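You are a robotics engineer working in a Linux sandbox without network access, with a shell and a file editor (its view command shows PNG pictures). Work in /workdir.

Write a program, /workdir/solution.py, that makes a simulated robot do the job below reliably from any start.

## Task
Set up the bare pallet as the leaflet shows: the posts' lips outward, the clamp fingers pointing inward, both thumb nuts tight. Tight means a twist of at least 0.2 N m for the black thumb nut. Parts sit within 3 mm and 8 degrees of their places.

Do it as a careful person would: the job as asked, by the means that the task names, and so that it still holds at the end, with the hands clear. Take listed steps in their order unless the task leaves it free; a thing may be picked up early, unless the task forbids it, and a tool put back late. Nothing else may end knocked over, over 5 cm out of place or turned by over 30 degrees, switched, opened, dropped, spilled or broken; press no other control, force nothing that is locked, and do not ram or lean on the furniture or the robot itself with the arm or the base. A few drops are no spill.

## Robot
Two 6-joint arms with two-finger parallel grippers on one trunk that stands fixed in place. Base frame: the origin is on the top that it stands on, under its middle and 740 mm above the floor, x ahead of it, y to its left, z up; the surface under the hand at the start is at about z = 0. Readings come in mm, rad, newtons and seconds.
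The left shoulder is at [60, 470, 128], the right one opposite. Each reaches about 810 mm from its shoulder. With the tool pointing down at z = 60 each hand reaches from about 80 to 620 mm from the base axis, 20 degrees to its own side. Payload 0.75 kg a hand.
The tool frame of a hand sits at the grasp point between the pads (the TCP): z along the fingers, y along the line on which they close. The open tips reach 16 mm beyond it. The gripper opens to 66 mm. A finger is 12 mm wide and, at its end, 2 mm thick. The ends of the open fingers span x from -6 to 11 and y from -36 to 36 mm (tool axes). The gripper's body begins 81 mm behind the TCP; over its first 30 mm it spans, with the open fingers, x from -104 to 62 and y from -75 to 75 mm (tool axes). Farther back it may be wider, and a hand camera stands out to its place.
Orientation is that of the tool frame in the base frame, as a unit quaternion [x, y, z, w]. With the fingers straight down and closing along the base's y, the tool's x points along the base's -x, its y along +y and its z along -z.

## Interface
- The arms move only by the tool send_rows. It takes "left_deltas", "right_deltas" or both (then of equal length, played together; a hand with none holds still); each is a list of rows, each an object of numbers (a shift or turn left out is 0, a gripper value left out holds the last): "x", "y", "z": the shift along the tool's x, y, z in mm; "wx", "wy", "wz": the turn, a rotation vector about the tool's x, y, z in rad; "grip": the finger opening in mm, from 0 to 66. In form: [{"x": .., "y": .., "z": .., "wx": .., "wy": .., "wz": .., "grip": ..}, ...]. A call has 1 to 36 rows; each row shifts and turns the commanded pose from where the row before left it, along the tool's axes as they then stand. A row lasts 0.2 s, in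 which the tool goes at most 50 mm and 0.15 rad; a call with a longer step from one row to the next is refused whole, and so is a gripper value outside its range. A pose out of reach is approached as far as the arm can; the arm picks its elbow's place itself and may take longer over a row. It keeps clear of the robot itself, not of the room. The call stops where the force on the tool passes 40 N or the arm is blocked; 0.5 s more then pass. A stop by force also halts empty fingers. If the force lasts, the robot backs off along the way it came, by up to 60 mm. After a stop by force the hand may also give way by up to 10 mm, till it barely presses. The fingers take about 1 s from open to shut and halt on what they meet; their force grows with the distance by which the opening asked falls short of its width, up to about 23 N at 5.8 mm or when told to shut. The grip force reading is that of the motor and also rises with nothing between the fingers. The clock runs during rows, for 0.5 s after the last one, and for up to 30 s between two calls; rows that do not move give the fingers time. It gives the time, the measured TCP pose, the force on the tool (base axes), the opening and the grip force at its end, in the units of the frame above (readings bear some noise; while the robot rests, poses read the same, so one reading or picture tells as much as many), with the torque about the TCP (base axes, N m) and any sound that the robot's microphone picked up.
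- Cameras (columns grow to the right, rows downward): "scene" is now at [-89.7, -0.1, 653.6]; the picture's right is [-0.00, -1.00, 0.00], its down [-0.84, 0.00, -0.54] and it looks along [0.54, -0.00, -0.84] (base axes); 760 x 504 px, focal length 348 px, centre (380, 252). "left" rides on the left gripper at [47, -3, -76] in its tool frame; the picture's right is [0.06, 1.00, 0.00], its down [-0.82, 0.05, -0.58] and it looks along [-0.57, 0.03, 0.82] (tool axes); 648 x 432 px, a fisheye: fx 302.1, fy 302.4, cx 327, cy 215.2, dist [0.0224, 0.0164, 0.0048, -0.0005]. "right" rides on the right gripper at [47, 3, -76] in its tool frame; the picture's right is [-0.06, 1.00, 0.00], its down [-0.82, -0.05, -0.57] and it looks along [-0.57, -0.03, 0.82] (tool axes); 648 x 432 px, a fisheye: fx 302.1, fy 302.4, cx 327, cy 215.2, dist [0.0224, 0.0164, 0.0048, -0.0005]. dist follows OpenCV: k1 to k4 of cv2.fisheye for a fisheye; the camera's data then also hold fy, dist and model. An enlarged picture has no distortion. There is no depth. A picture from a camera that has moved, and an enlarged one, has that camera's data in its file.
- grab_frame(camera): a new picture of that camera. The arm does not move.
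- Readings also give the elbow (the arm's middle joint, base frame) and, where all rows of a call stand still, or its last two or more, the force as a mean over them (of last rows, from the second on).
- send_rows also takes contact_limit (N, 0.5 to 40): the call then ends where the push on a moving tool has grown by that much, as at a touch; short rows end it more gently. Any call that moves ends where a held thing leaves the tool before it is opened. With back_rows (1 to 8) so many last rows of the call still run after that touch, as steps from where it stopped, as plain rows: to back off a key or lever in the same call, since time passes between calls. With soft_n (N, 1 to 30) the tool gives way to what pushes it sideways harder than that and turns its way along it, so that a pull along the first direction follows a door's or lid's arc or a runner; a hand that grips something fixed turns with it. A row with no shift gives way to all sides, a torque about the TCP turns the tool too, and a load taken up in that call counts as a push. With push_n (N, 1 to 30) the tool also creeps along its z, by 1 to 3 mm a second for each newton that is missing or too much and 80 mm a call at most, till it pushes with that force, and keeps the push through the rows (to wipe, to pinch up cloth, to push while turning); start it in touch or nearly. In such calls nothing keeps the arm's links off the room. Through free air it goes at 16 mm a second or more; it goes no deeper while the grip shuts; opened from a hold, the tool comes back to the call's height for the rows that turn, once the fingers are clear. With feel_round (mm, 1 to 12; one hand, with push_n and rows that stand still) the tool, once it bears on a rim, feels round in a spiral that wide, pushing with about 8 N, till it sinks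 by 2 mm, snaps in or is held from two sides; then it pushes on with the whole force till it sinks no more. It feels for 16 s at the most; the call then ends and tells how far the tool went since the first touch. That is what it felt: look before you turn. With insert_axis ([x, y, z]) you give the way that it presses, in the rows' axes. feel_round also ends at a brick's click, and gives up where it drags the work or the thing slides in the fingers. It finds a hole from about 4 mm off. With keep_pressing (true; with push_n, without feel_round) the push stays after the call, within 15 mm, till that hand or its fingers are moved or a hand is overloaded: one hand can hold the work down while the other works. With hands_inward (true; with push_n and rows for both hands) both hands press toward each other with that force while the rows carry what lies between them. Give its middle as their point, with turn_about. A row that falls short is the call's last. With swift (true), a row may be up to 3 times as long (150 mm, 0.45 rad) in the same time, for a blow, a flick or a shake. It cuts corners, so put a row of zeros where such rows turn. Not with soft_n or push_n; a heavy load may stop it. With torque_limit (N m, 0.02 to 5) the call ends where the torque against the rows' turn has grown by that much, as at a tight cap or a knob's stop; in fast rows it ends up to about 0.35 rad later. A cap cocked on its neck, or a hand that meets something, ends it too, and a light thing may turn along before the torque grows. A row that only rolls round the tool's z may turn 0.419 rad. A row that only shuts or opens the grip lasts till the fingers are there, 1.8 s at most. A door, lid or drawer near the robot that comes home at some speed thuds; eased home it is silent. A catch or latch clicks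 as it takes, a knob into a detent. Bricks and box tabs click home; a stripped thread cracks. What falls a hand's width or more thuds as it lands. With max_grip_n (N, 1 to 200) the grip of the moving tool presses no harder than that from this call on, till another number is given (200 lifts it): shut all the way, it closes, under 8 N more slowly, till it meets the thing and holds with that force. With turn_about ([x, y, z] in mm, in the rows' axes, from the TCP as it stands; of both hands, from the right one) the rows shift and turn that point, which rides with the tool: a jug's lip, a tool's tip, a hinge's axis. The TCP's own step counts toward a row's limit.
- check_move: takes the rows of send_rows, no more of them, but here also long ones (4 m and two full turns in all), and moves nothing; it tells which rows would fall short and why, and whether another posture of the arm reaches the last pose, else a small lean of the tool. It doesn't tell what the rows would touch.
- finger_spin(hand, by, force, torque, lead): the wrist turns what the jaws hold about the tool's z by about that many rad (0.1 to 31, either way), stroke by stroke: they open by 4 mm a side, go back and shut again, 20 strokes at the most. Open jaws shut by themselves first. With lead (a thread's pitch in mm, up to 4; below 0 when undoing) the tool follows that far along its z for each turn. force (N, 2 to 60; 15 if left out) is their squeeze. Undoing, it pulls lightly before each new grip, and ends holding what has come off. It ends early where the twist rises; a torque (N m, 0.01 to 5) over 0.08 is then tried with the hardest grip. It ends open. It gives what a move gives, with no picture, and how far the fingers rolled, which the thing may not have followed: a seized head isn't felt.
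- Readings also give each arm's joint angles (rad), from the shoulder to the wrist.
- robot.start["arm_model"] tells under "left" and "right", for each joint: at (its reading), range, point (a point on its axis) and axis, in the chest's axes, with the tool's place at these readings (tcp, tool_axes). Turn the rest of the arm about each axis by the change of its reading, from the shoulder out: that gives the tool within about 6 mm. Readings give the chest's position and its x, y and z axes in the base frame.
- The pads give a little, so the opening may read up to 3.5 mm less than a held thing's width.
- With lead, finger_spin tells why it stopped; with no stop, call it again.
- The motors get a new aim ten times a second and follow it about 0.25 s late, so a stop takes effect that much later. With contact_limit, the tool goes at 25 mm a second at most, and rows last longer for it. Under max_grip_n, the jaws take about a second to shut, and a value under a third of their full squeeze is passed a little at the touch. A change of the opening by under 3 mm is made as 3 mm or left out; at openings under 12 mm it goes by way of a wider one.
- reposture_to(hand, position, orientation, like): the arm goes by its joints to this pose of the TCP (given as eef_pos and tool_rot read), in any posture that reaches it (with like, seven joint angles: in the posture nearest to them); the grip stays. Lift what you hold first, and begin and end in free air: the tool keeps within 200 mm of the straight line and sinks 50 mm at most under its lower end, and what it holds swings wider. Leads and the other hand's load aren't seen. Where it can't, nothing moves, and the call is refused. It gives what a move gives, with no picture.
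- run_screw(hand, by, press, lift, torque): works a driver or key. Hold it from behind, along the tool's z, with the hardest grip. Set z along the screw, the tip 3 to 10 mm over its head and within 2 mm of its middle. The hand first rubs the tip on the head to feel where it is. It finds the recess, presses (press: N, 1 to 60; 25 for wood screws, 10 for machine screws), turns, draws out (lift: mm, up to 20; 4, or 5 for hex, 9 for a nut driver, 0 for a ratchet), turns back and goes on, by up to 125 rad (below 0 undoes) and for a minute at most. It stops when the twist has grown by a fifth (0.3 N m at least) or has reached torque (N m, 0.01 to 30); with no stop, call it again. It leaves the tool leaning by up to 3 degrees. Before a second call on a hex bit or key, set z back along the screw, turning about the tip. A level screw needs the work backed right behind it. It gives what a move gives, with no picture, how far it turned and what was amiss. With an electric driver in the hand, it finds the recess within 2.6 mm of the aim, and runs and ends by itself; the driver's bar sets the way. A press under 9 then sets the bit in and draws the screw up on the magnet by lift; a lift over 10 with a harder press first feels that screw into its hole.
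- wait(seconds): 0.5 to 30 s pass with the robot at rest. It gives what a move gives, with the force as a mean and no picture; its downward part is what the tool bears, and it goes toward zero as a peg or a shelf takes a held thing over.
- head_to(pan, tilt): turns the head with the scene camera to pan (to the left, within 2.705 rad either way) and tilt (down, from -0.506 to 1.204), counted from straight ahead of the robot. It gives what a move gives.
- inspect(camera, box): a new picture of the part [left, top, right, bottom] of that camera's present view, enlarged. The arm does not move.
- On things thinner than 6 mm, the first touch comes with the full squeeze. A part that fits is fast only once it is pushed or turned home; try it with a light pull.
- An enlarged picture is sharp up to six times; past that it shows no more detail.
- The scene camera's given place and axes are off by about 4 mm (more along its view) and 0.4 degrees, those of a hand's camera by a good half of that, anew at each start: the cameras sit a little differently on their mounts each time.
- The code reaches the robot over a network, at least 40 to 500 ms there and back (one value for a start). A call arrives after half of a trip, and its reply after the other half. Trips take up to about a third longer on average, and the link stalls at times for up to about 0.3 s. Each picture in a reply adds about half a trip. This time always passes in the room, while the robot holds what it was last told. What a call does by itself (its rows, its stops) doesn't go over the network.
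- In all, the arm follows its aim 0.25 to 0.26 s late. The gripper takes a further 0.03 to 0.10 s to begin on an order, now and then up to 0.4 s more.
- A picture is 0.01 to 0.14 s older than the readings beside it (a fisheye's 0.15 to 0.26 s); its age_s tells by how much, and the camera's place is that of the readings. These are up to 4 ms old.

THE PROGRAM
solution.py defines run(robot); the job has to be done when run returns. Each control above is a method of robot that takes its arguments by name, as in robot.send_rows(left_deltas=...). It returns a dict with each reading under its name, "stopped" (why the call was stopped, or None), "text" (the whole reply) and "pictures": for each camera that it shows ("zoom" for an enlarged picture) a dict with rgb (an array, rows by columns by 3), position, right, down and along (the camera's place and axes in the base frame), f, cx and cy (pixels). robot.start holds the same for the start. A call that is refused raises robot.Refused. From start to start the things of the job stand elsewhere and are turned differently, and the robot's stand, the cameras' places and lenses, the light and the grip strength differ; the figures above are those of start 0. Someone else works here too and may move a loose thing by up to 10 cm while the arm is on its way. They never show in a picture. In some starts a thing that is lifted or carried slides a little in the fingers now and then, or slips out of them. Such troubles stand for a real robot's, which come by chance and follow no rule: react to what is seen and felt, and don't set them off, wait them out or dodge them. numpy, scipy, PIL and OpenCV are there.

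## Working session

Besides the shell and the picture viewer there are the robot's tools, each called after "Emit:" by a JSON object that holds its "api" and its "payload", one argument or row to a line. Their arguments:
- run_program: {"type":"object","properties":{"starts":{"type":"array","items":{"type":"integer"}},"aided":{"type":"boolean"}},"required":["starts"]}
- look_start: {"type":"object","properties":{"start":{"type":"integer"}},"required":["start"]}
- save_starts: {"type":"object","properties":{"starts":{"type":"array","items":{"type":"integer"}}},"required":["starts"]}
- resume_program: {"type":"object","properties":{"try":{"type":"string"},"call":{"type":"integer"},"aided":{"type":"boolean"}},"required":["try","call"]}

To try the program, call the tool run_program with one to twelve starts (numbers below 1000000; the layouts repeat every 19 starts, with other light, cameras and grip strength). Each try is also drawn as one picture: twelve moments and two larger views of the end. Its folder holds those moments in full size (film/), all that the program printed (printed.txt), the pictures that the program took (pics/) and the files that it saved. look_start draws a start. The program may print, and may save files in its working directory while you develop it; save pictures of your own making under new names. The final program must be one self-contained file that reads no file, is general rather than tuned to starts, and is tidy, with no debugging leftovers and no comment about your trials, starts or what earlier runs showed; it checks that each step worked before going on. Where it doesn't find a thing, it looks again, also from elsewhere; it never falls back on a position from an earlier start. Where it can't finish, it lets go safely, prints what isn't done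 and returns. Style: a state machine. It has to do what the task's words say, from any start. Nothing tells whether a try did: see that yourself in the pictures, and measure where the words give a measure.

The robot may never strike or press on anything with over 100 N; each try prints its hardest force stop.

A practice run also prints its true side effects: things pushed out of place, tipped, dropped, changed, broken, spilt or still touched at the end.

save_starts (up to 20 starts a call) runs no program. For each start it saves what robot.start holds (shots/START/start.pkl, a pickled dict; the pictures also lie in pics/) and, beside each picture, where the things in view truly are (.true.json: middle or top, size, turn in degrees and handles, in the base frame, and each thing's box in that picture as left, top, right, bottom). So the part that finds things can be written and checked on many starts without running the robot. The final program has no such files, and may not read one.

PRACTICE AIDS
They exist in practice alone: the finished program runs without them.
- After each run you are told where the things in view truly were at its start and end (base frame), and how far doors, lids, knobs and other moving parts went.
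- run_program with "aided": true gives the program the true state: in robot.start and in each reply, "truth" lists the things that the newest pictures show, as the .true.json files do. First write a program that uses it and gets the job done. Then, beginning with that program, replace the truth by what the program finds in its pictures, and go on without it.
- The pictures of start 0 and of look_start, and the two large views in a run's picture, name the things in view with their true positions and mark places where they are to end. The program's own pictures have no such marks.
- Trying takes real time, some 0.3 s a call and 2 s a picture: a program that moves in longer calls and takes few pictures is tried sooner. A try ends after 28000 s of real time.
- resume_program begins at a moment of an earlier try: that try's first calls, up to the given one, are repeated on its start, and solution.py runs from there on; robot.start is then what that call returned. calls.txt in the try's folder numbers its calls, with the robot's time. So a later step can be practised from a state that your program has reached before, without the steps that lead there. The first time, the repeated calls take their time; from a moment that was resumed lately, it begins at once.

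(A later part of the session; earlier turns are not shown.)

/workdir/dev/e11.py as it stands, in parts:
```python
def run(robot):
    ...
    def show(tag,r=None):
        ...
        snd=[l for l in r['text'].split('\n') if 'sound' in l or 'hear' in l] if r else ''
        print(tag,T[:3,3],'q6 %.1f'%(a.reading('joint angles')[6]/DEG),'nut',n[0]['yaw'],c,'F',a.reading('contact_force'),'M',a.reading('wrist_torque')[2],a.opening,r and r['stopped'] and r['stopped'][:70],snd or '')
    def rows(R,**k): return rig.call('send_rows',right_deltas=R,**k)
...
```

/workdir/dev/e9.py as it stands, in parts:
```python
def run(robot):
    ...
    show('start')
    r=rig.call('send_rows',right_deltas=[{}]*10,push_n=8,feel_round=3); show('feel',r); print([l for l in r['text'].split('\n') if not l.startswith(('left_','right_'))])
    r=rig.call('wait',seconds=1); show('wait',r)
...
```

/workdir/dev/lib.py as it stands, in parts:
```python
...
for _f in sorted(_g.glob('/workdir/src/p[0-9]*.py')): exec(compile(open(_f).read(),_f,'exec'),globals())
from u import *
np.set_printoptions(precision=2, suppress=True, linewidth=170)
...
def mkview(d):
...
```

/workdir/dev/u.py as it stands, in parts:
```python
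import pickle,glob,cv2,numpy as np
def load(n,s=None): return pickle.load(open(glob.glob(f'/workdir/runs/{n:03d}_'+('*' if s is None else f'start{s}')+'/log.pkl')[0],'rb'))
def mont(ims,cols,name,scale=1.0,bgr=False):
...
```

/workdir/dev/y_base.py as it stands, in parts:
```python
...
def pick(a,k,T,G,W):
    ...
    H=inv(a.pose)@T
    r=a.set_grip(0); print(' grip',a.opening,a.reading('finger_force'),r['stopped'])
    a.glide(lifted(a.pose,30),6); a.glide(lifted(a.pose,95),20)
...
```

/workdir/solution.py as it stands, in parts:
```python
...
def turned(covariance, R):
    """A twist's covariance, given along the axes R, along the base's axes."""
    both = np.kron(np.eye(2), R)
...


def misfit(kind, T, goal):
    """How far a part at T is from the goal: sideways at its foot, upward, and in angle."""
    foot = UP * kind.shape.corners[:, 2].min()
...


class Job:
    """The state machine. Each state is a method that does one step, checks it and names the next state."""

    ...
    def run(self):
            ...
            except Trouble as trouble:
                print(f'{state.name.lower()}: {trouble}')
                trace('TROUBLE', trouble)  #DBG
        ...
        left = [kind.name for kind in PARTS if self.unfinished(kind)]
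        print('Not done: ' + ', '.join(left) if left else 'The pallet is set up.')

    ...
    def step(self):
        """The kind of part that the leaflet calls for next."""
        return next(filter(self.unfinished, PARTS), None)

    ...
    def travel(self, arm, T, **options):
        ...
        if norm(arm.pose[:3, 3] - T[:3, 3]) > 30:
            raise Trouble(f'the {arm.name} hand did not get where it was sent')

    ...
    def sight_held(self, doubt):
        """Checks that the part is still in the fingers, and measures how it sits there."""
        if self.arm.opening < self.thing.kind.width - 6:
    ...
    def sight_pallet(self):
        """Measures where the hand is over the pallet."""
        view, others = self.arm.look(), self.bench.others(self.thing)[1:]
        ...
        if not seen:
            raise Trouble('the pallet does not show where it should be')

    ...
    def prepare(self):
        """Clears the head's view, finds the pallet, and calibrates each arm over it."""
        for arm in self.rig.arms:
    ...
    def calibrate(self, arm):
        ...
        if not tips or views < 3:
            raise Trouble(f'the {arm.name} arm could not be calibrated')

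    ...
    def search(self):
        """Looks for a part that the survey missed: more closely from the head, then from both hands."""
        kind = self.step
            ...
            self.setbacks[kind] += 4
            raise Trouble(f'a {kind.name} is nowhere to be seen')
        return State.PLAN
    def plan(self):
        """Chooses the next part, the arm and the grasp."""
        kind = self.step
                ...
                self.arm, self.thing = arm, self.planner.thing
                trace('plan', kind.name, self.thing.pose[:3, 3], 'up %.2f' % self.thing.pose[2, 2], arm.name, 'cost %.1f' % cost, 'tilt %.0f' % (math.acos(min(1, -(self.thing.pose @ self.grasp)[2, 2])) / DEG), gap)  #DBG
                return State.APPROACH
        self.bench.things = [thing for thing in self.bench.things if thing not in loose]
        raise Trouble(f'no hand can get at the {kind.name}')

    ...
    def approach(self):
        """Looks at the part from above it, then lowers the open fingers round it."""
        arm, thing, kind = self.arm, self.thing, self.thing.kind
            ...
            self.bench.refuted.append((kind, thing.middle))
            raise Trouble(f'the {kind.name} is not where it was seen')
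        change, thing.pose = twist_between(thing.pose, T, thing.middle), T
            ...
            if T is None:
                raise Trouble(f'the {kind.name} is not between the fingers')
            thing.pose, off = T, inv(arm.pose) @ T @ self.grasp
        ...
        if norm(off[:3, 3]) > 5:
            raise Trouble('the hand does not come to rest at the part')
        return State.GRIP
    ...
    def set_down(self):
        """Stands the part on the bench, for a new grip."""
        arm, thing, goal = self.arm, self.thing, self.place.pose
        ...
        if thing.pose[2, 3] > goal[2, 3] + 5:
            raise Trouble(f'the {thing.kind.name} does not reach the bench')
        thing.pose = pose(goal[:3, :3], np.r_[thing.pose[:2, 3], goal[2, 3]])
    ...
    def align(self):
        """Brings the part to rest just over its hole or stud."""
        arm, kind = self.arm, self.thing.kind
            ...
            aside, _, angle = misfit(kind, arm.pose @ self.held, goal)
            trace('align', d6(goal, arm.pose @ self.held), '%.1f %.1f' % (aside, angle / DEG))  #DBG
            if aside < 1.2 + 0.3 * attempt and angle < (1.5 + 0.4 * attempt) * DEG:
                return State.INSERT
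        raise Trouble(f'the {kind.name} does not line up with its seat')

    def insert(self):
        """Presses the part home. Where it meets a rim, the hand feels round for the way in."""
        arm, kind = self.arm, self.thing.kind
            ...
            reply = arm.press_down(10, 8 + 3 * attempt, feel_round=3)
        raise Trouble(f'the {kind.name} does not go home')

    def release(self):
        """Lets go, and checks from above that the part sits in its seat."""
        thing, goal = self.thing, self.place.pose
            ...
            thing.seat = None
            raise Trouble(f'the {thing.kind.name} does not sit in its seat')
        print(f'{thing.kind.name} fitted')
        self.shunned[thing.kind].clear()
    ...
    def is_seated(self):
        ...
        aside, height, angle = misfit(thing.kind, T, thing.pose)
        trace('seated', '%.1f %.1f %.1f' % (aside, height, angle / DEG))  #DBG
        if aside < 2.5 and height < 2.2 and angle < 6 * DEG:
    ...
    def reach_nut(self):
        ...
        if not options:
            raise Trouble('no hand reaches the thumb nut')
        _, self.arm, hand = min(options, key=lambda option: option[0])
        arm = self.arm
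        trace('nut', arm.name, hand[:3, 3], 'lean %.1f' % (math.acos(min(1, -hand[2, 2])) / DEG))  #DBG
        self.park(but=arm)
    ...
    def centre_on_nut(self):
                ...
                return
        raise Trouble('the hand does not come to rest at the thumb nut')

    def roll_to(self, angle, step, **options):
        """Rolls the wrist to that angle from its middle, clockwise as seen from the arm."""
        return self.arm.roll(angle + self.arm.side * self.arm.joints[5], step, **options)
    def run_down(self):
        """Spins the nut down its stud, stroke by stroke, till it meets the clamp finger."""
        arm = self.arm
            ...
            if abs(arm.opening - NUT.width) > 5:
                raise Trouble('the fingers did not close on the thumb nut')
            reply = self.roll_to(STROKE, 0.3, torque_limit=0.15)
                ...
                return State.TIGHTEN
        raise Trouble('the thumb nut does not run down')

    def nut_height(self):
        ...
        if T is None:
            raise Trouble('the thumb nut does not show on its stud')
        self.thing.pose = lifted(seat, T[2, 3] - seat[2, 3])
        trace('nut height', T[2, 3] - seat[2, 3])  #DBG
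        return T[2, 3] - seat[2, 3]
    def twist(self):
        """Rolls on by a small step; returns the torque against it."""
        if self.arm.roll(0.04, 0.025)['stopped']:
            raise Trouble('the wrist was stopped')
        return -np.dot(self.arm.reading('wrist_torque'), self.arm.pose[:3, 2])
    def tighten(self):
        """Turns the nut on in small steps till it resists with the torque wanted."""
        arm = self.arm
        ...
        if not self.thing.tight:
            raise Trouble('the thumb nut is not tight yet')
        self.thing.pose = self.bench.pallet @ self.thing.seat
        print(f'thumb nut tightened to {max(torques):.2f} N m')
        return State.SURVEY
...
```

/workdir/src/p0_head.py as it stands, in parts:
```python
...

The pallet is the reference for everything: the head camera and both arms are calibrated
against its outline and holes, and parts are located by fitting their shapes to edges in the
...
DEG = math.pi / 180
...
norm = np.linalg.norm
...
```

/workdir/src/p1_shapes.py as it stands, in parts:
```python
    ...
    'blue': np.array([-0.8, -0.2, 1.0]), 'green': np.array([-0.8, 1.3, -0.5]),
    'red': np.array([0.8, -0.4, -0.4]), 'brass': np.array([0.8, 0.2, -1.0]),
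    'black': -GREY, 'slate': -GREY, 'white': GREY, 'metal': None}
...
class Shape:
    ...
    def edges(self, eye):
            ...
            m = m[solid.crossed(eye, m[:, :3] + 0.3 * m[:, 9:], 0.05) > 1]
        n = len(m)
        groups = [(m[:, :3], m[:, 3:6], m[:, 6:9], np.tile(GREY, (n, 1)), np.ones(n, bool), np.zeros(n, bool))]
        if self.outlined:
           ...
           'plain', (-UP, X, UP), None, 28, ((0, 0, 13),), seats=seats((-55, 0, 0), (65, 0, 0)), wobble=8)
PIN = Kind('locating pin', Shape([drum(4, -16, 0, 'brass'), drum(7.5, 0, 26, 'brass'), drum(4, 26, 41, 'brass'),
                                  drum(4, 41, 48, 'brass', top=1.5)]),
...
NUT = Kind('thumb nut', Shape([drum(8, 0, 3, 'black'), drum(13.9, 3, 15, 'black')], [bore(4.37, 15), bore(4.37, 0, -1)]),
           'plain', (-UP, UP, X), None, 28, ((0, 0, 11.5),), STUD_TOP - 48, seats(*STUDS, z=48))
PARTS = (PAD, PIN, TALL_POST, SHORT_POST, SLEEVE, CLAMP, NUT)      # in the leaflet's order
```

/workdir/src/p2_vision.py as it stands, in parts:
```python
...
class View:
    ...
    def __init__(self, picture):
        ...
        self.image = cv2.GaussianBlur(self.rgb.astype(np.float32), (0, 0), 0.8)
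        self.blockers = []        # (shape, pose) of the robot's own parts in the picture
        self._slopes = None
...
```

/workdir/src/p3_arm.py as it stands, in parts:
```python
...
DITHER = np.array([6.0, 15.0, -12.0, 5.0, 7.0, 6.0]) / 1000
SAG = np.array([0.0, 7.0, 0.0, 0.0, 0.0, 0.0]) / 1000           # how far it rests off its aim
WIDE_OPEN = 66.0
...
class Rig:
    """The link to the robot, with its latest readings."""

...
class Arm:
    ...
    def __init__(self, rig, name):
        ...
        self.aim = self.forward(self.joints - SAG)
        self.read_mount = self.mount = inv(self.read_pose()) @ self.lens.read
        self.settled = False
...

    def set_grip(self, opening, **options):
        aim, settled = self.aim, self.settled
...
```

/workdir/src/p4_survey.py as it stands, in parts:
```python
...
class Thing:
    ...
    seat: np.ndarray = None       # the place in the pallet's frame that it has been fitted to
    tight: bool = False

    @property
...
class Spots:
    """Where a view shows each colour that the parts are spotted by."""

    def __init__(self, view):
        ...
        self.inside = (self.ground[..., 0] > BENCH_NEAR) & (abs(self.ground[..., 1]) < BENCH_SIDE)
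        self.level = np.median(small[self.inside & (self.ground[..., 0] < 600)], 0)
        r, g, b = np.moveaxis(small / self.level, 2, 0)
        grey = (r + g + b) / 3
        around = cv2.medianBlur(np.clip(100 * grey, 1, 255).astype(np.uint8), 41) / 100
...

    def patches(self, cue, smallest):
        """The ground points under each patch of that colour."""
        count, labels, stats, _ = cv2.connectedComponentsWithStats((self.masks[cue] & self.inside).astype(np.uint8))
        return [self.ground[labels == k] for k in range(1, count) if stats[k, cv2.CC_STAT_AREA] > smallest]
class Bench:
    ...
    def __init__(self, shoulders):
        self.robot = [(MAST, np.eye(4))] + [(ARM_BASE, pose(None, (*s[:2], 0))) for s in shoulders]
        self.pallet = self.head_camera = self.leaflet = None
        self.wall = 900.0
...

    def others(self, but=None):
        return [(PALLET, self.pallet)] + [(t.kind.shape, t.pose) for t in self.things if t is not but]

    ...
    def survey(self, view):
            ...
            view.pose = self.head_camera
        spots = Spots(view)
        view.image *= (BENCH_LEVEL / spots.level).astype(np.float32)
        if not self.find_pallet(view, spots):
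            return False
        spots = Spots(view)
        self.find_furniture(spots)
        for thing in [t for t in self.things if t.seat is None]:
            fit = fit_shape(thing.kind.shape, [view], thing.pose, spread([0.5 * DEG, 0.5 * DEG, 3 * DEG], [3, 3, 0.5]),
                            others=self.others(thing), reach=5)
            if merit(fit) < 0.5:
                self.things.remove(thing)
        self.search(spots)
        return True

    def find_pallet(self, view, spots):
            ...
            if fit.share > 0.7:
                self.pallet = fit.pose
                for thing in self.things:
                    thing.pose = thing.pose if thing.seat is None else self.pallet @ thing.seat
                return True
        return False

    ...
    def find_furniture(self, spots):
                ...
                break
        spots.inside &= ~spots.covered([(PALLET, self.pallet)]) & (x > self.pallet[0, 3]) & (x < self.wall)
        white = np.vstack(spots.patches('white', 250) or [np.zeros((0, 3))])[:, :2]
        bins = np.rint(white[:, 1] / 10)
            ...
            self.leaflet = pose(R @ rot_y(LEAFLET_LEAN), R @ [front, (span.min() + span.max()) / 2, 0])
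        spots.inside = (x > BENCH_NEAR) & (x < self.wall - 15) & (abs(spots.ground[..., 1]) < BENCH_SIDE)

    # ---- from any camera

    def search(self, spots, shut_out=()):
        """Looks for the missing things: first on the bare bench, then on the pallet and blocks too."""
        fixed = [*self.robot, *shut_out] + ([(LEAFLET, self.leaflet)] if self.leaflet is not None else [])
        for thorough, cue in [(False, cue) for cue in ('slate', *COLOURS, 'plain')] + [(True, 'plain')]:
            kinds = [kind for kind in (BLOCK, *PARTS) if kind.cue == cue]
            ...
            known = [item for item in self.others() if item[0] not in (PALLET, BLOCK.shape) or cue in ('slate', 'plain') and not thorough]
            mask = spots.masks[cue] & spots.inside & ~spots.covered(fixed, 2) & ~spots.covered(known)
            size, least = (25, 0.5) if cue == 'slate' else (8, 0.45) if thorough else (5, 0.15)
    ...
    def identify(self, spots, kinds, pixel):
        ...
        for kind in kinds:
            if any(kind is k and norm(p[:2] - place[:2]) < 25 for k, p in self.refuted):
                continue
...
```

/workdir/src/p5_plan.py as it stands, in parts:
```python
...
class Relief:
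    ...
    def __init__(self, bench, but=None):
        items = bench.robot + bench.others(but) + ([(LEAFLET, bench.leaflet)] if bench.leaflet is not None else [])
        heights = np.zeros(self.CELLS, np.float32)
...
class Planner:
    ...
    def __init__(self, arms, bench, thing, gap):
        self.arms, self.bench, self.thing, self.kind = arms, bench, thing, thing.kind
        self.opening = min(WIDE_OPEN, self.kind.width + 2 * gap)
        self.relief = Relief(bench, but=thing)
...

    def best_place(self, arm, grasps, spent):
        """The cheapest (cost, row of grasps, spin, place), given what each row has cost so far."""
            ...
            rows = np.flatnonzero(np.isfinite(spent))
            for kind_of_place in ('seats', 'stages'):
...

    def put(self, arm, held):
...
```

```bash
cd /workdir/dev; cat u.py | head -30; cat >> lib.py <<'EOF'
def trace(*a,**k): pass
def d6(A, B):
    t = twist_between(A, B, A[:3, 3]); return np.r_[t[3:], t[:3] / DEG]
SHAPES.update(pallet=PALLET, block=BLOCK.shape)
def rundir(n,s=None): return glob.glob(f'/workdir/runs/{n:03d}_start{s if s is not None else "*"}')[0]
def log(n,s=None): return pickle.load(open(rundir(n,s)+'/log.pkl','rb'))
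def entry_view(e):
    d=dict(e['view']); d['rgb']=cv2.imdecode(d['rgb'],1); v=mkview(d)
    v.blockers=[(fingers(abs(o)),T) for o,T in e['blockers']]
    return v,[(SHAPES[n],T) for n,T in e['others']]
def show(L,ns,name='a',size=400,cols=4,tags=('sight',),crop=False):
    ims=[]
    for e in L:
        if e['n'] in ns and 'view' in e and e['tag'] in tags:
            v,o=entry_view(e); im=overlay(v,[(SHAPES[e['shape']],e['T'])],others=o,crop=crop,size=size)
            cv2.putText(im,str(e['n']),(4,16),0,.6,(255,255,0),2); ims.append(im)
    mont(ims,name,cols)
EOF
cat > /tmp/a.py <<'EOF'
exec(open('/workdir/dev/lib.py').read())
L=log(20)
show(L,(113,119,118,121,160,628,631,278),'a',400,4)
EOF
cd /workdir/dev; python3 /tmp/a.py
```

```text
import pickle,glob,cv2,numpy as np
def load(n,s=None): return pickle.load(open(glob.glob(f'/workdir/runs/{n:03d}_'+('*' if s is None else f'start{s}')+'/log.pkl')[0],'rb'))
def mont(ims,cols,name,scale=1.0,bgr=False):
    ims=[i if bgr else i[...,::-1] for i in ims]
    if scale!=1: ims=[cv2.resize(i,None,fx=scale,fy=scale,interpolation=cv2.INTER_AREA if scale<1 else cv2.INTER_CUBIC) for i in ims]
    H=max(i.shape[0] for i in ims); W=max(i.shape[1] for i in ims)
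    rows=-(-len(ims)//cols); out=np.zeros((rows*H,cols*W,3),np.uint8)
    for k,i in enumerate(ims): out[k//cols*H:k//cols*H+i.shape[0],k%cols*W:k%cols*W+i.shape[1]]=i
    cv2.imwrite(f'/workdir/v/{name}.png',out)Traceback (most recent call last):
  File "/tmp/a.py", line 1, in <module>
    exec(open('/workdir/dev/lib.py').read())
    ~~~~^^^^^^^^^^^^^^^^^^^^^^^^^^^^^^^^^^^^
  File "<string>", line 3, in <module>
ModuleNotFoundError: No module named 'u'
```

```bash
cd /workdir/dev; sed -i 's/^from u import \*/import sys; sys.path.insert(0,"\/workdir\/dev"); from u import */; s/mont(ims,name,cols)/mont(ims,cols,name)/' lib.py; python3 /tmp/a.py
```

```text
(no output)
```

View /workdir/v/a.png

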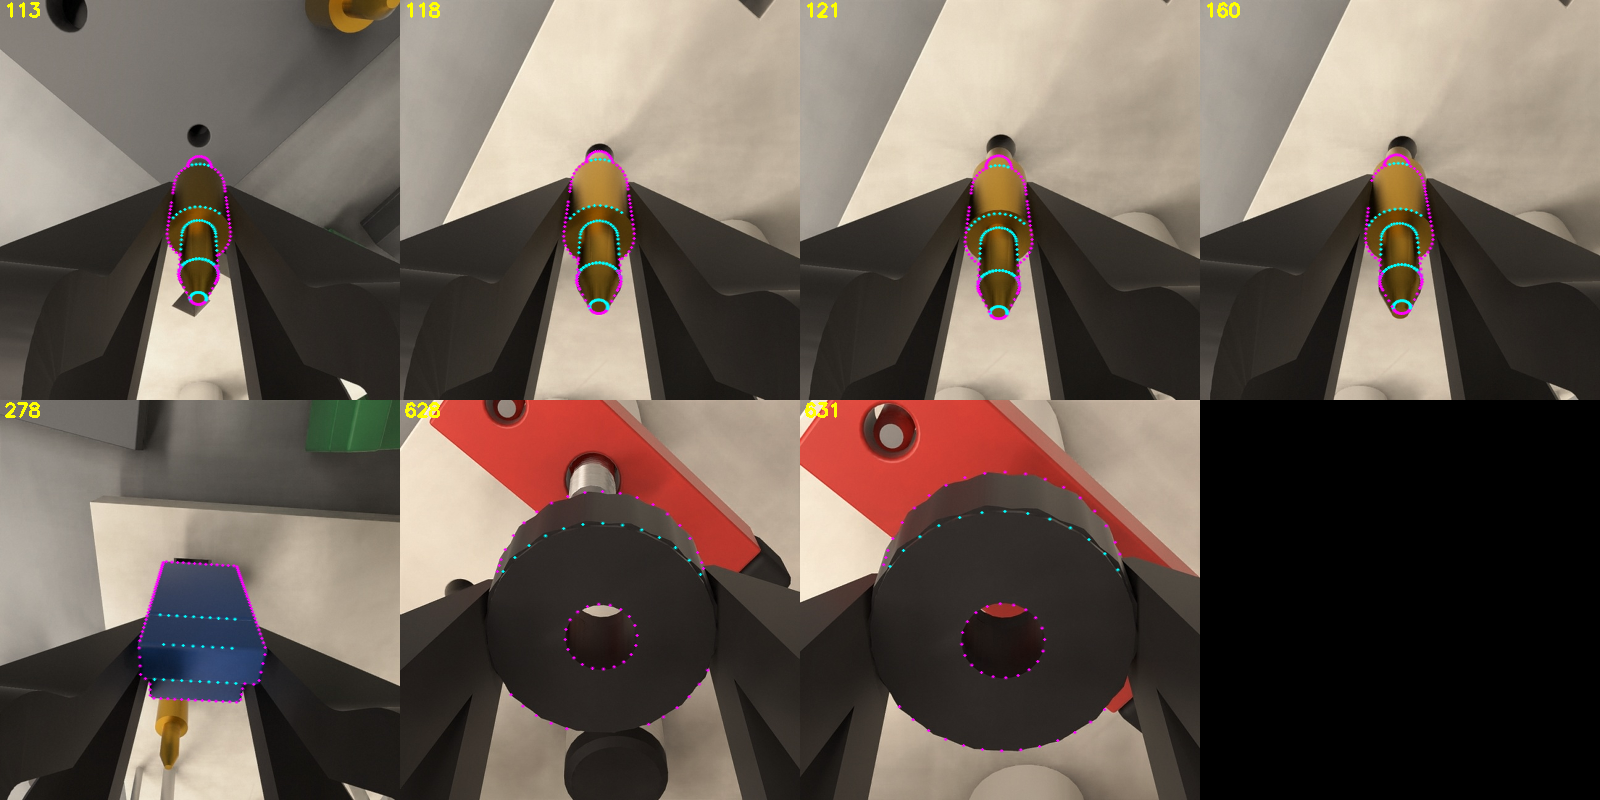

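```bash
cat > /tmp/a.py <<'EOF'
exec(open('/workdir/dev/lib.py').read())
L=log(20)
E=[e for e in L if e['tag']=='sight' and e['shape']=='locating pin']
V=[entry_view(e) for e in E]
def pinshape(m): return Shape([drum(4, -16, 0, m), drum(7.5, 0, 26, 'brass'), drum(4, 26, 41, 'brass'), drum(4, 41, 48, 'brass', top=1.5)])
for w in ((.8,.2,-1),(.6,0.1,-1),(.45,0,-1),(.3,0,-1),(.5,0,-.8),(.35,0,-.7)):
  CONTRAST['brass']=np.array(w)
  for m in ('brass','metal'):
    sh=pinshape(m); R=[]
    for e,(v,o) in zip(E,V):
        f=fit_shape(sh,[v],e['T'],spread(2*DEG,2),others=o,reach=8); R.append((merit(f),f.share))
    R=np.array(R); print(w,m,'merit min %.2f mean %.2f'%(R[:,0].min(),R[:,0].mean()),np.percentile(R[:,0],[10,25,50]))
ims=[]
for e,(v,o) in zip(E,V):
    if e['n'] in (108,110,113,118,130,214): 
        p=v.project(apply(e['T'],[0,0,12]))[0].astype(int); ims.append(cv2.resize(v.rgb[max(p[1]-130,0):p[1]+130,max(p[0]-70,0):p[0]+70],(252,468)))
mont(ims,6,'a')
EOF
cd /workdir/dev; python3 /tmp/a.py
```

```text
(0.8, 0.2, -1) brass merit min 0.34 mean 0.55 [0.45 0.5  0.54]
(0.8, 0.2, -1) metal merit min 0.40 mean 0.59 [0.5  0.55 0.59]
(0.6, 0.1, -1) brass merit min 0.43 mean 0.64 [0.54 0.58 0.62]
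(0.6, 0.1, -1) metal merit min 0.45 mean 0.67 [0.61 0.63 0.65]
(0.45, 0, -1) brass merit min 0.50 mean 0.67 [0.58 0.63 0.67]
(0.45, 0, -1) metal merit min 0.64 mean 0.72 [0.66 0.68 0.71]
(0.3, 0, -1) brass merit min 0.55 mean 0.67 [0.58 0.62 0.66]
(0.3, 0, -1) metal merit min 0.64 mean 0.71 [0.66 0.67 0.7 ]
(0.5, 0, -0.8) brass merit min 0.45 mean 0.63 [0.55 0.57 0.6 ]
(0.5, 0, -0.8) metal merit min 0.45 mean 0.67 [0.6  0.62 0.65]
(0.35, 0, -0.7) brass merit min 0.48 mean 0.63 [0.54 0.56 0.6 ]
(0.35, 0, -0.7) metal merit min 0.50 mean 0.66 [0.59 0.61 0.63]
```

View /workdir/v/a.png

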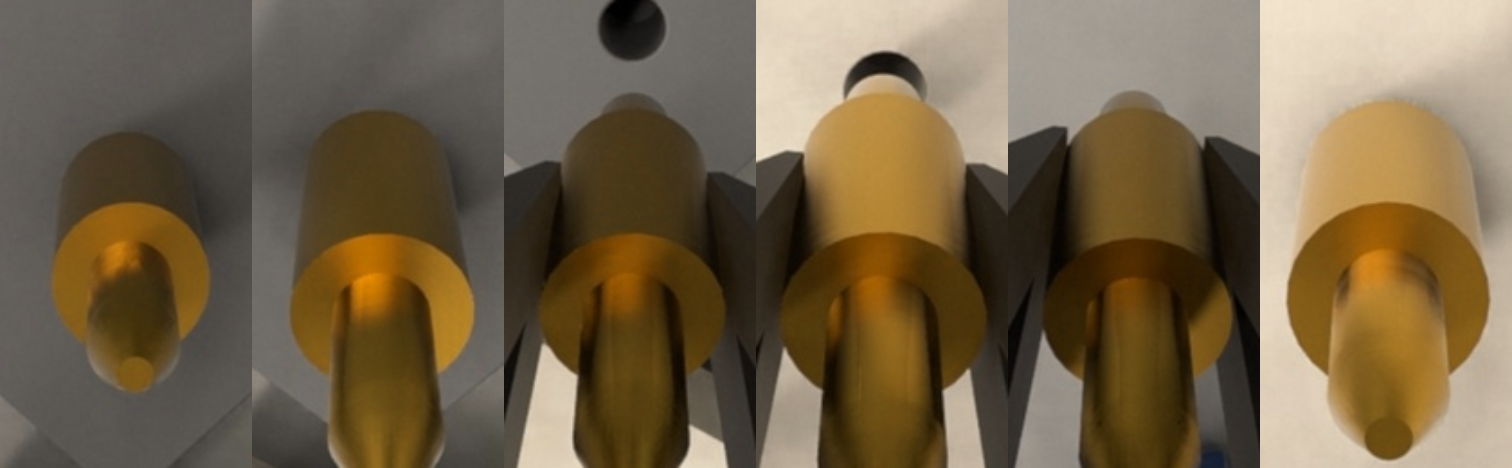

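```bash
cd /workdir/src; python3 - <<'EOF'
import re
def sub(f, a, b, n=1):
    s=open(f).read(); assert s.count(a)>=1, (f,a); open(f,'w').write(s.replace(a,b) if n==0 else s.replace(a,b,n))
sub('p1_shapes.py',"np.array([0.8, 0.2, -1.0])","np.array([0.45, 0.0, -1.0])")
sub('p1_shapes.py',"drum(4, -16, 0, 'brass')","drum(4, -16, 0, 'metal')")
sub('p1_shapes.py',"'plain', (-UP, UP, X), None, 28, ((0, 0, 11.5),)","'plain', (-UP, X, UP), None, 28, ((0, 0, 11.5),)")
sub('p1_shapes.py',"""        n = len(m)
        groups = [(m[:, :3], m[:, 3:6], m[:, 6:9], np.tile(GREY, (n, 1)), np.ones(n, bool), np.zeros(n, bool))]""",
"""        faint = np.full(len(m), self.solids[0].material == 'black')
        groups = [(m[:, :3], m[:, 3:6], m[:, 6:9], np.tile(GREY, (len(m), 1)), ~faint, faint)]""")
sub('p3_arm.py',"SAG = np","RUN_UP = FRICTION * [3.5, 0, 3.5, 3.5, 3.5, 3.5]                # after which it surely trails\nSAG = np")
sub('p3_arm.py',"    def set_grip(self",'''    def lower(self, T, height, lag=0.0):
        """Comes down to T from that height, each joint from one side. Returns the joints wanted.

        The joints then trail alike each time, and a press can follow without drifting sideways.
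        """
        end = self.joints_for(T)
        way = end - self.joints_for(lifted(T, height))
        start = end - np.where(way > -0.002, 1, -1) * np.maximum(abs(way), RUN_UP)
        self.follow([*np.linspace(self.joints, start + lag, 4)[1:], *np.linspace(start, end, 6)[1:] + lag])
        return end

    def set_grip(self''')
sub('p4_survey.py',"""    tight: bool = False
""","""    held: np.ndarray = None       # its pose in the hand's frame, while it is gripped
    tight: bool = False
""")
sub('p4_survey.py',"for t in self.things if t is not but]","for t in self.things if t is not but and t.held is None]")
sub('p4_survey.py',"for thing in [t for t in self.things if t.seat is None]:","for thing in [t for t in self.things if t.seat is None and t.held is None]:")
sub('p4_survey.py',"""        spots = Spots(view)
        view.image *= (BENCH_LEVEL / spots.level).astype(np.float32)
        if not self.find_pallet(view, spots):
            return False
        spots = Spots(view)
""","""        if not self.find_pallet(view, Spots(view)):
            return False
        spots = Spots(view)
""")
sub('p4_survey.py',"""        self.level = np.median(small[self.inside & (self.ground[..., 0] < 600)], 0)
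        r, g, b = np.moveaxis(small / self.level, 2, 0)
""","""        self.inside &= ~self.covered(view.blockers)
        level = np.median(small[self.inside & (self.ground[..., 0] < 600)], 0)
        r, g, b = np.moveaxis(small / level, 2, 0)
        view.image *= (BENCH_LEVEL / level).astype(np.float32)
""")
sub('p4_survey.py','''"""Where a view shows each colour that the parts are spotted by."""''','''"""Where a view shows each colour that the parts are spotted by. Also sets the view's white balance."""''')
sub('p4_survey.py',"""        spots.inside &= ~spots.covered([(PALLET, self.pallet)]) & (x > self.pallet[0, 3]) & (x < self.wall)
        white = np.vstack(spots.patches('white', 250) or""","""        behind = ~spots.covered([(PALLET, self.pallet)]) & (x > self.pallet[0, 3]) & (x < self.wall)
        white = np.vstack(spots.patches('white', 250, behind) or""")
sub('p4_survey.py',"""        spots.inside = (x > BENCH_NEAR) & (x < self.wall - 15) & (abs(spots.ground[..., 1]) < BENCH_SIDE)
""","")
sub('p4_survey.py',"def patches(self, cue, smallest):","def patches(self, cue, smallest, within=True):")
sub('p4_survey.py',"(self.masks[cue] & self.inside)","(self.masks[cue] & self.inside & within)")
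sub('p4_survey.py',"def search(self, spots, shut_out=()):","def search(self, spots):")
sub('p4_survey.py',"""        fixed = [*self.robot, *shut_out] + ([(LEAFLET, self.leaflet)] if self.leaflet is not None else [])
""","""        free = spots.inside & (spots.ground[..., 0] < self.wall - 15) & ~spots.covered(self.fixtures(), 2)
""")
sub('p4_survey.py',"spots.masks[cue] & spots.inside & ~spots.covered(fixed, 2) & ~spots.covered(known)","spots.masks[cue] & free & ~spots.covered(known)")
sub('p4_survey.py',"    def others(self, but=None):","""    def fixtures(self):
        return self.robot + ([] if self.leaflet is None else [(LEAFLET, self.leaflet)])

    def others(self, but=None):""")
sub('p4_survey.py',"if any(kind is k and norm(p[:2] - place[:2]) < 25 for k, p in self.refuted):","if sum(kind is k and norm(p[:2] - place[:2]) < 25 for k, p in self.refuted) > 1:")
sub('p5_plan.py',"bench.robot + bench.others(but) + ([(LEAFLET, bench.leaflet)] if bench.leaflet is not None else [])","bench.fixtures() + bench.others(but)")
EOF
cat > p6_job.py <<'EOF'
# ------------------------------------------------------------------ the job

MOST_SETBACKS = 16                # for one step of the leaflet
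THREAD_LENGTH = 7.5               # by which a nut runs down
NUT_GRIP_HEIGHT, NUT_OPENING = 12.0, 44.0
STROKE = 2.7                      # the last joint rolls between minus and plus this
TIGHT, TIGHT_ENOUGH = 0.40, 0.28  # N m beyond the wrist's own friction


class State(Enum):
    PREPARE = auto()
    SURVEY = auto()
    SEARCH = auto()
    PLAN = auto()
    APPROACH = auto()
    GRIP = auto()
    CARRY = auto()
    SET_DOWN = auto()
    ALIGN = auto()
    INSERT = auto()
    RELEASE = auto()
    REACH_NUT = auto()
    RUN_DOWN = auto()
    TIGHTEN = auto()
    VERIFY = auto()
    RECOVER = auto()
    GIVE_UP = auto()
    DONE = auto()


def turned(covariance, R):
    """A twist's covariance, given along the axes R, along the base's axes."""
    both = np.kron(np.eye(2), R)
    return both @ covariance @ both.T


def misfit(kind, T, goal):
    """How far a part at T is from the goal: sideways at its foot, upward, and in angle."""
    foot = UP * kind.shape.corners[:, 2].min()
    off = apply(T, foot) - apply(goal, foot)
    angle = angle_between(T[:3, 2], goal[:3, 2]) if kind.round else norm(rotvec(T[:3, :3] @ goal[:3, :3].T))
    return norm(off[:2]), off[2], angle


class Job:
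    """The state machine. Each state is a method that does one step, checks it and names the next state."""

    def __init__(self, robot):
        self.rig = Rig(robot)
        self.bench = Bench([arm.shoulder for arm in self.rig.arms])
        self.calibrated = []
        self.setbacks = collections.Counter()
        self.shunned = collections.defaultdict(list)      # hand poses that have been tried, by kind
        self.arm = self.rig.arms[0]                       # the arm at work,
        self.thing = None                                 # the part that it works on,
        self.planner = self.grasp = self.place = None     # and the plan for that part

    def run(self, state=State.PREPARE):
        while state is not State.DONE:
            trace('==', state.name, self.arm.name, self.thing and self.thing.kind.name, job=(self, state))  #DBG
            try:
                state = getattr(self, state.name.lower())()
            except Trouble as trouble:
                print(f'{state.name.lower()}: {trouble}')
                trace('TROUBLE', trouble)  #DBG
                self.setbacks[self.step] += 1
                state = (State.DONE if state is State.GIVE_UP else
                         State.GIVE_UP if self.setbacks[self.step] > MOST_SETBACKS else State.RECOVER)
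        left = [kind.name for kind in PARTS if self.unfinished(kind)]
        print('Not done: ' + ', '.join(left) if left else 'The pallet is set up.')

    def unfinished(self, kind):
        done = [t for t in self.bench.things if t.kind is kind and t.seat is not None and (t.tight or kind is not NUT)]
        return len(done) < len(kind.seats)

    @property
    def step(self):
        """The kind of part that the leaflet calls for next."""
        return next(filter(self.unfinished, PARTS), None)

    @property
    def held(self):
        return None if self.thing is None else self.thing.held

    # ---- helpers

    def travel(self, arm, T, opening=None, dither=0.0):
        loaded = self.held is not None and arm is self.arm
        load = apply(self.held, self.thing.kind.shape.corners) if loaded else None
        arm.follow(route(arm, T, Relief(self.bench), load), dither, None if loaded else opening)
        if norm(arm.pose[:3, 3] - T[:3, 3]) > 30:
            raise Trouble(f'the {arm.name} hand did not get where it was sent')

    def park(self, but=None):
        for arm in self.rig.arms:
            if arm is not but and norm(arm.pose[:3, 3] - parking(arm)[:3, 3]) > 30:
                self.travel(arm, parking(arm), WIDE_OPEN)

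    def picture_of(self, T, doubt):
        """An enlarged picture from the hand, of the present part if it is within 'doubt' mm of T."""
        shape = self.thing.kind.shape
        return self.arm.look(apply(T, shape.middle), 2.3 * shape.radius + 2 * doubt)

    def sight(self, view, guesses, covariance, doubt, least=0.38):
        """Fits the present part in the view, starting from each guess. Returns its pose, or None."""
        shape, others = self.thing.kind.shape, self.bench.others(self.thing)
        reach = doubt * view.scale(apply(guesses[0], shape.middle))
        upright_round = self.thing.kind.round and abs(guesses[0][2, 2]) > 0.9
        turns = (0.0,) if upright_round else np.linspace(-1, 1, 3) * covariance[2, 2] ** 0.5
        fits = [search_shape(shape, view, T, covariance, reach, turns, others) for T in guesses]
        fits = [fit_shape(shape, [view], T, covariance, fit.pose, others, reach=8) for T, fit in zip(guesses, fits)]
        fit = max(fits, key=merit)
        trace('sight', ' '.join('%.2f' % merit(f) for f in fits), d6(guesses[0], fit.pose), view=view, shape=self.thing.kind.name, T=fit.pose, others=others, guess=guesses[0])  #DBG
        return fit.pose if merit(fit) > least else None

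    def has_lost_grip(self):
        return self.arm.opening < self.thing.kind.width - 6

    def sight_held(self, doubt):
        """Checks that the part is still in the fingers, and measures how it sits there."""
        arm, thing = self.arm, self.thing
        if self.has_lost_grip():
            raise Trouble(f'the {thing.kind.name} is not in the fingers')
        for doubt, swings in ((doubt, [0]), (14, [0, -10, 10, -20, 20, -32, 32])):
            view = self.picture_of(arm.pose @ thing.held, doubt)
            play = turned(spread(np.array([0.7, 4, 0.7]) * DEG, [2 + doubt / 4, 0.7, 2 + doubt / 4]), arm.pose[:3, :3])
            guesses = [arm.pose @ displaced(thing.held, np.r_[0, swing * DEG, 0, 0, 0, 0], [PAD_MIDDLE, 0, TIP - 6])
                       for swing in swings]
            T = self.sight(view, guesses, play, doubt, 0.5 if len(swings) == 1 else 0.38)
            if T is not None:
                thing.held = inv(arm.pose) @ T
                return
        raise Trouble(f'the {thing.kind.name} does not show in the fingers')

    def sight_pallet(self):
        """Measures where the hand is over the pallet."""
        view = self.arm.look()
        part = self.thing.pose if self.held is None else self.arm.pose @ self.held
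        others = self.bench.others(self.thing)[1:] + [(self.thing.kind.shape, part)]
        before = self.arm.pose  #DBG
        seen = self.arm.calibrate(view, self.bench.pallet, others)
        trace('pallet', seen, d6(before, self.arm.pose), view=view, shape='pallet', T=self.bench.pallet, others=others)  #DBG
        if not seen:
            raise Trouble('the pallet does not show where it should be')

    def let_go(self, dither=0.0):
        arm = self.arm
        arm.relax()
        arm.set_grip(self.planner.opening)
        self.thing.held = None
        arm.glide(lifted(arm.pose, RISE), 10, dither)

    # ---- getting to know the bench

    def prepare(self):
        """Clears the head's view, finds the pallet, and calibrates each arm over it."""
        if self.bench.pallet is None:
            self.find_pallet()
        else:
            self.survey()
        for arm in self.rig.arms:
            if arm not in self.calibrated:
                self.arm = arm
                self.park()
                self.calibrate(arm)
                self.calibrated.append(arm)
        return State.SURVEY

    def find_pallet(self):
        for arm in self.rig.arms:
            arm.glide(parking(arm), 35, grip=WIDE_OPEN)
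        for pan, tilt in ((0.0, 1.08), (0.0, 0.95), (0.3, 1.05), (-0.3, 1.05)):
            self.rig.call('head_to', pan=pan, tilt=tilt)
            self.rig.call('wait', seconds=0.5)
            if self.bench.survey(self.rig.panorama()):
                return
        raise Trouble('the pallet does not show')

    def calibrate(self, arm):
        middle = apply(self.bench.pallet, PALLET.middle)[:2]
        outward = math.atan2(*(middle - arm.shoulder[:2])[::-1])
        tips, views = arm.find_fingertips(), 0
        for turn, lean in ((0, 0), (80, 0), (-80, 0), (0, 25), (45, 10), (-45, 10)):
            if views < 4:
                heading = outward + turn * DEG
                place = np.r_[middle, 170] - rot_z(heading)[:, 0] * (80 + 2 * lean)
                self.travel(arm, arm.raised(pointing_down(place, heading, lean * DEG), 0))
                tips = tips or arm.find_fingertips()
                view = arm.look()
                before = arm.pose  #DBG
                views += arm.calibrate(view, self.bench.pallet, self.bench.others()[1:])
                trace('cal', tips, views, d6(before, arm.pose), view=view, shape='pallet', T=self.bench.pallet, others=self.bench.others()[1:])  #DBG
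        if not tips or views < 3:
            raise Trouble(f'the {arm.name} arm could not be calibrated')

    def survey(self):
        self.park()
        view = self.rig.panorama()
        seen = self.bench.survey(view)
        trace('survey', seen, self.bench.pallet[:2, 3], '%.2f' % (math.atan2(self.bench.pallet[1, 0], self.bench.pallet[0, 0]) / DEG), 'missing', [k.name for k in (BLOCK, *PARTS) if self.bench.missing(k)], things=[(t.kind.name, t.pose) for t in self.bench.things])  #DBG
        if not seen:
            raise Trouble('the pallet does not show')
        return State.PLAN

    def search(self):
        """Looks for a part that the survey missed: more closely from the head, then from both hands."""
        kind = self.step
        self.park()
        self.bench.survey(self.rig.panorama(fine=True))
        for arm in self.rig.arms:
            for distance, heading in ((400, -85), (440, -60), (440, -35), (420, -5), (230, -50), (540, -45)):
                if self.bench.missing(kind):
                    self.arm, heading = arm, heading * DEG * arm.side
                    self.park(but=arm)
                    place = np.r_[arm.shoulder[:2], 200] + rot_z(heading)[:, 0] * distance
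                    self.travel(arm, arm.raised(pointing_down(place, heading, -10 * DEG), 0))
                    view = arm.look()
                    self.bench.search(Spots(view))
                    trace('handsearch', self.bench.missing(kind), view=view, shape='pallet', T=self.bench.pallet, others=self.bench.others()[1:])  #DBG
        if self.bench.missing(kind):
            self.bench.refuted.clear()
            self.setbacks[kind] += 4
            raise Trouble(f'a {kind.name} is nowhere to be seen')
        return State.PLAN

    def plan(self):
        """Chooses the next part, the arm and the grasp."""
        kind = self.step
        if kind is None:
            return State.VERIFY
        if self.held is not None:
            self.planner = Planner(self.rig.arms, self.bench, self.thing, self.planner.gap)
            return State.CARRY
        things = [thing for thing in self.bench.things if thing.kind is kind]
        for self.thing in things:
            if kind is NUT and self.thing.seat is not None and not self.thing.tight:
                return State.REACH_NUT
        loose = [thing for thing in things if thing.seat is None]
        if not loose:
            return State.SEARCH
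        for gap in (11, 5):
            planners = [Planner(self.rig.arms, self.bench, thing, gap) for thing in loose]
            options = [(*planner.pick(self.shunned[kind]), planner) for planner in planners]
            cost, self.arm, self.grasp, self.planner = min(options, key=lambda option: option[0])
            if np.isfinite(cost):
                self.thing = self.planner.thing
                trace('plan', kind.name, self.thing.pose[:3, 3], 'up %.2f' % self.thing.pose[2, 2], self.arm.name, 'cost %.1f' % cost, 'tilt %.0f' % (math.acos(min(1, -(self.thing.pose @ self.grasp)[2, 2])) / DEG), gap)  #DBG
                return State.APPROACH
        self.bench.things = [thing for thing in self.bench.things if thing not in loose]
        raise Trouble(f'no hand can get at the {kind.name}')

    # ---- taking a part

    def approach(self):
        """Looks at the part from above it, then lowers the open fingers round it."""
        arm, thing, kind = self.arm, self.thing, self.thing.kind
        self.park(but=arm)
        hand = thing.pose @ self.grasp
        self.travel(arm, arm.raised(hand, max(RISE, 102 - hand[2, 3])), self.planner.opening, dither=2)
        alike = [thing.pose @ pose(rot_z(turn)) for turn in (SQUARE if kind.headings is SQUARE else [0.0])]
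        T = self.sight(self.picture_of(thing.pose, 14), alike, spread([1 * DEG, 1 * DEG, 5 * DEG], [8, 8, 1.5]), 14)
        if T is None:
            self.bench.things.remove(thing)
            self.bench.refuted.append((kind, thing.middle))
            raise Trouble(f'the {kind.name} is not where it was seen')
        change, thing.pose = twist_between(thing.pose, T, thing.middle), T
        if norm(change[:3]) > 15 * DEG or norm(change[3:]) > 9:
            self.setbacks[kind] += 1
            return State.PLAN
        self.shunned[kind].append((arm, hand))
        above = arm.straight_line(arm.joints, lifted(T @ self.grasp, RISE - 8), 16)
        arm.follow(above + arm.straight_line(above[-1], T @ self.grasp, 10), dither=2)
        for _ in range(4):
            T = self.sight(self.picture_of(thing.pose, 6), [thing.pose], spread([1 * DEG, 1 * DEG, 2 * DEG], [3, 3, 1.5]), 6)
            if T is None:
                raise Trouble(f'the {kind.name} is not between the fingers')
            thing.pose, off = T, (inv(arm.pose) @ T @ self.grasp)[:3, 3]
            trace('off', off)  #DBG
            if (abs(off) < [2.0, 2.0, 2.5]).all():
                return State.GRIP
            arm.glide(T @ self.grasp, dither=2)
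        if norm(off) > 5:
            raise Trouble('the hand does not come to rest at the part')
        return State.GRIP

    def grip(self):
        arm, thing = self.arm, self.thing
        off = (inv(arm.pose) @ thing.pose @ self.grasp)[:3, 3]
        arm.set_grip(0)
        trace('grip', arm.opening, arm.reading('finger_force'))  #DBG
        if not -5 < arm.opening - thing.kind.width < 3:
            raise Trouble(f'the fingers did not close on the {thing.kind.name}')
        thing.held = pose(None, off * [1, 0, 1]) @ inv(self.grasp)
        arm.glide(lifted(arm.pose, RISE), 7)
        self.sight_held(6)
        return State.CARRY

    def carry(self):
        arm, kind = self.arm, self.thing.kind
        self.place = self.planner.put(arm, self.held) or Place(self.thing.pose)
        height = kind.entry + LOOK_HEIGHT if self.place.seat is not None else 30.0
        trace('place', self.place.pose[:3, 3], self.place.seat is not None, 'tilt %.0f' % (math.acos(min(1, -(self.place.pose @ inv(self.held))[2, 2])) / DEG), arm.joints_for(self.place.pose @ inv(self.held)))  #DBG
        self.travel(arm, lifted(self.place.pose, height) @ inv(self.held), dither=2)
        self.sight_held(6)
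        return State.SET_DOWN if self.place.seat is None else State.ALIGN

    def set_down(self):
        """Stands the part on the bench, for a new grip."""
        arm, thing, goal = self.arm, self.thing, self.place.pose
        arm.lower(lifted(goal, 7) @ inv(self.held), 20)
        arm.press_down(10, 3)
        self.sight_held(3)
        T = arm.pose @ self.held
        trace('down', d6(goal, T), arm.reading('contact_force'))  #DBG
        if T[2, 3] > goal[2, 3] + 6:
            raise Trouble(f'the {thing.kind.name} does not reach the bench')
        thing.pose = pose(goal[:3, :3], np.r_[T[:2, 3], goal[2, 3]])
        self.let_go()
        self.shunned[thing.kind].clear()
        self.setbacks[thing.kind] += 1
        return State.SURVEY

    # ---- fitting it

    def align(self):
        """Brings the part to rest just over its hole or stud."""
        arm, kind = self.arm, self.thing.kind
        goal, lag = lifted(self.place.pose, kind.entry + 5), 0.0
        self.sight_pallet()
        for attempt in range(5):
            wanted = arm.lower(goal @ inv(self.held), LOOK_HEIGHT - 5, lag)
            self.sight_held(3)
            self.sight_pallet()
            lag += wanted - arm.joints
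            aside, _, angle = misfit(kind, arm.pose @ self.held, goal)
            trace('align', d6(goal, arm.pose @ self.held), '%.1f %.1f' % (aside, angle / DEG), lag * 1000)  #DBG
            if aside < 0.9 + 0.3 * attempt and angle < (1.5 + 0.4 * attempt) * DEG:
                return State.INSERT
        raise Trouble(f'the {kind.name} does not line up with its seat')

    def insert(self):
        """Presses the part home. Where it meets a rim, the hand feels round for the way in."""
        arm, kind = self.arm, self.thing.kind
        home = THREAD_LENGTH if kind is NUT else 0.0
        for force, search in ((6, {}), (8, {'feel_round': 3}), (11, {'feel_round': 4})):
            reply = arm.press_down(round(kind.entry / 3) + 8, force, **search)
            self.sight_held(4)
            _, height, _ = misfit(kind, arm.pose @ self.held, self.place.pose)
            trace('insert', force, d6(self.place.pose, arm.pose @ self.held), arm.reading('contact_force'), reply['stopped'] and reply['stopped'][28:70], text=reply['text'])  #DBG
            if height < home + 2.2:
                return State.RELEASE
        raise Trouble(f'the {kind.name} does not go home')

    def release(self):
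        """Lets go, and checks from above that the part sits in its seat."""
        thing = self.thing
        thing.pose = lifted(self.place.pose, THREAD_LENGTH if thing.kind is NUT else 0.0)
        thing.seat = self.place.seat
        self.let_go(dither=1)
        self.check_seat()
        print(f'{thing.kind.name} fitted')
        self.shunned[thing.kind].clear()
        return State.REACH_NUT if thing.kind is NUT else State.SURVEY

    def check_seat(self):
        """Looks at the present part from the hand. If it does not sit in its seat, it counts as loose again."""
        thing = self.thing
        self.sight_pallet()
        T = self.sight(self.picture_of(thing.pose, 4), [thing.pose], spread([1 * DEG, 1 * DEG, 2 * DEG], [0.5, 0.5, 4]), 4)
        aside, height, angle = (np.inf,) * 3 if T is None else misfit(thing.kind, T, thing.pose)
        trace('seated', '%.1f %.1f %.1f' % (aside, height, angle / DEG))  #DBG
        if aside > 2.5 or height > 2.2 or angle > 6 * DEG:
            thing.pose, thing.seat, thing.tight = thing.pose if T is None else T, None, False
            raise Trouble(f'the {thing.kind.name} does not sit in its seat')

    # ---- the thumb nuts

    def nut_hand(self, arm):
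        """The hand's pose round the nut, with the wrist's last axis as upright as the reach allows, and its cost."""
        centre = apply(self.bench.pallet @ self.thing.seat, UP * NUT_GRIP_HEIGHT)
        heading = math.atan2(*(centre - arm.shoulder)[1::-1])
        leans = np.arange(0, 25, 0.5)
        hands = np.array([pointing_down(centre, heading, lean * DEG) @ pose(None, (0, 0, 5 - TIP)) for lean in leans])
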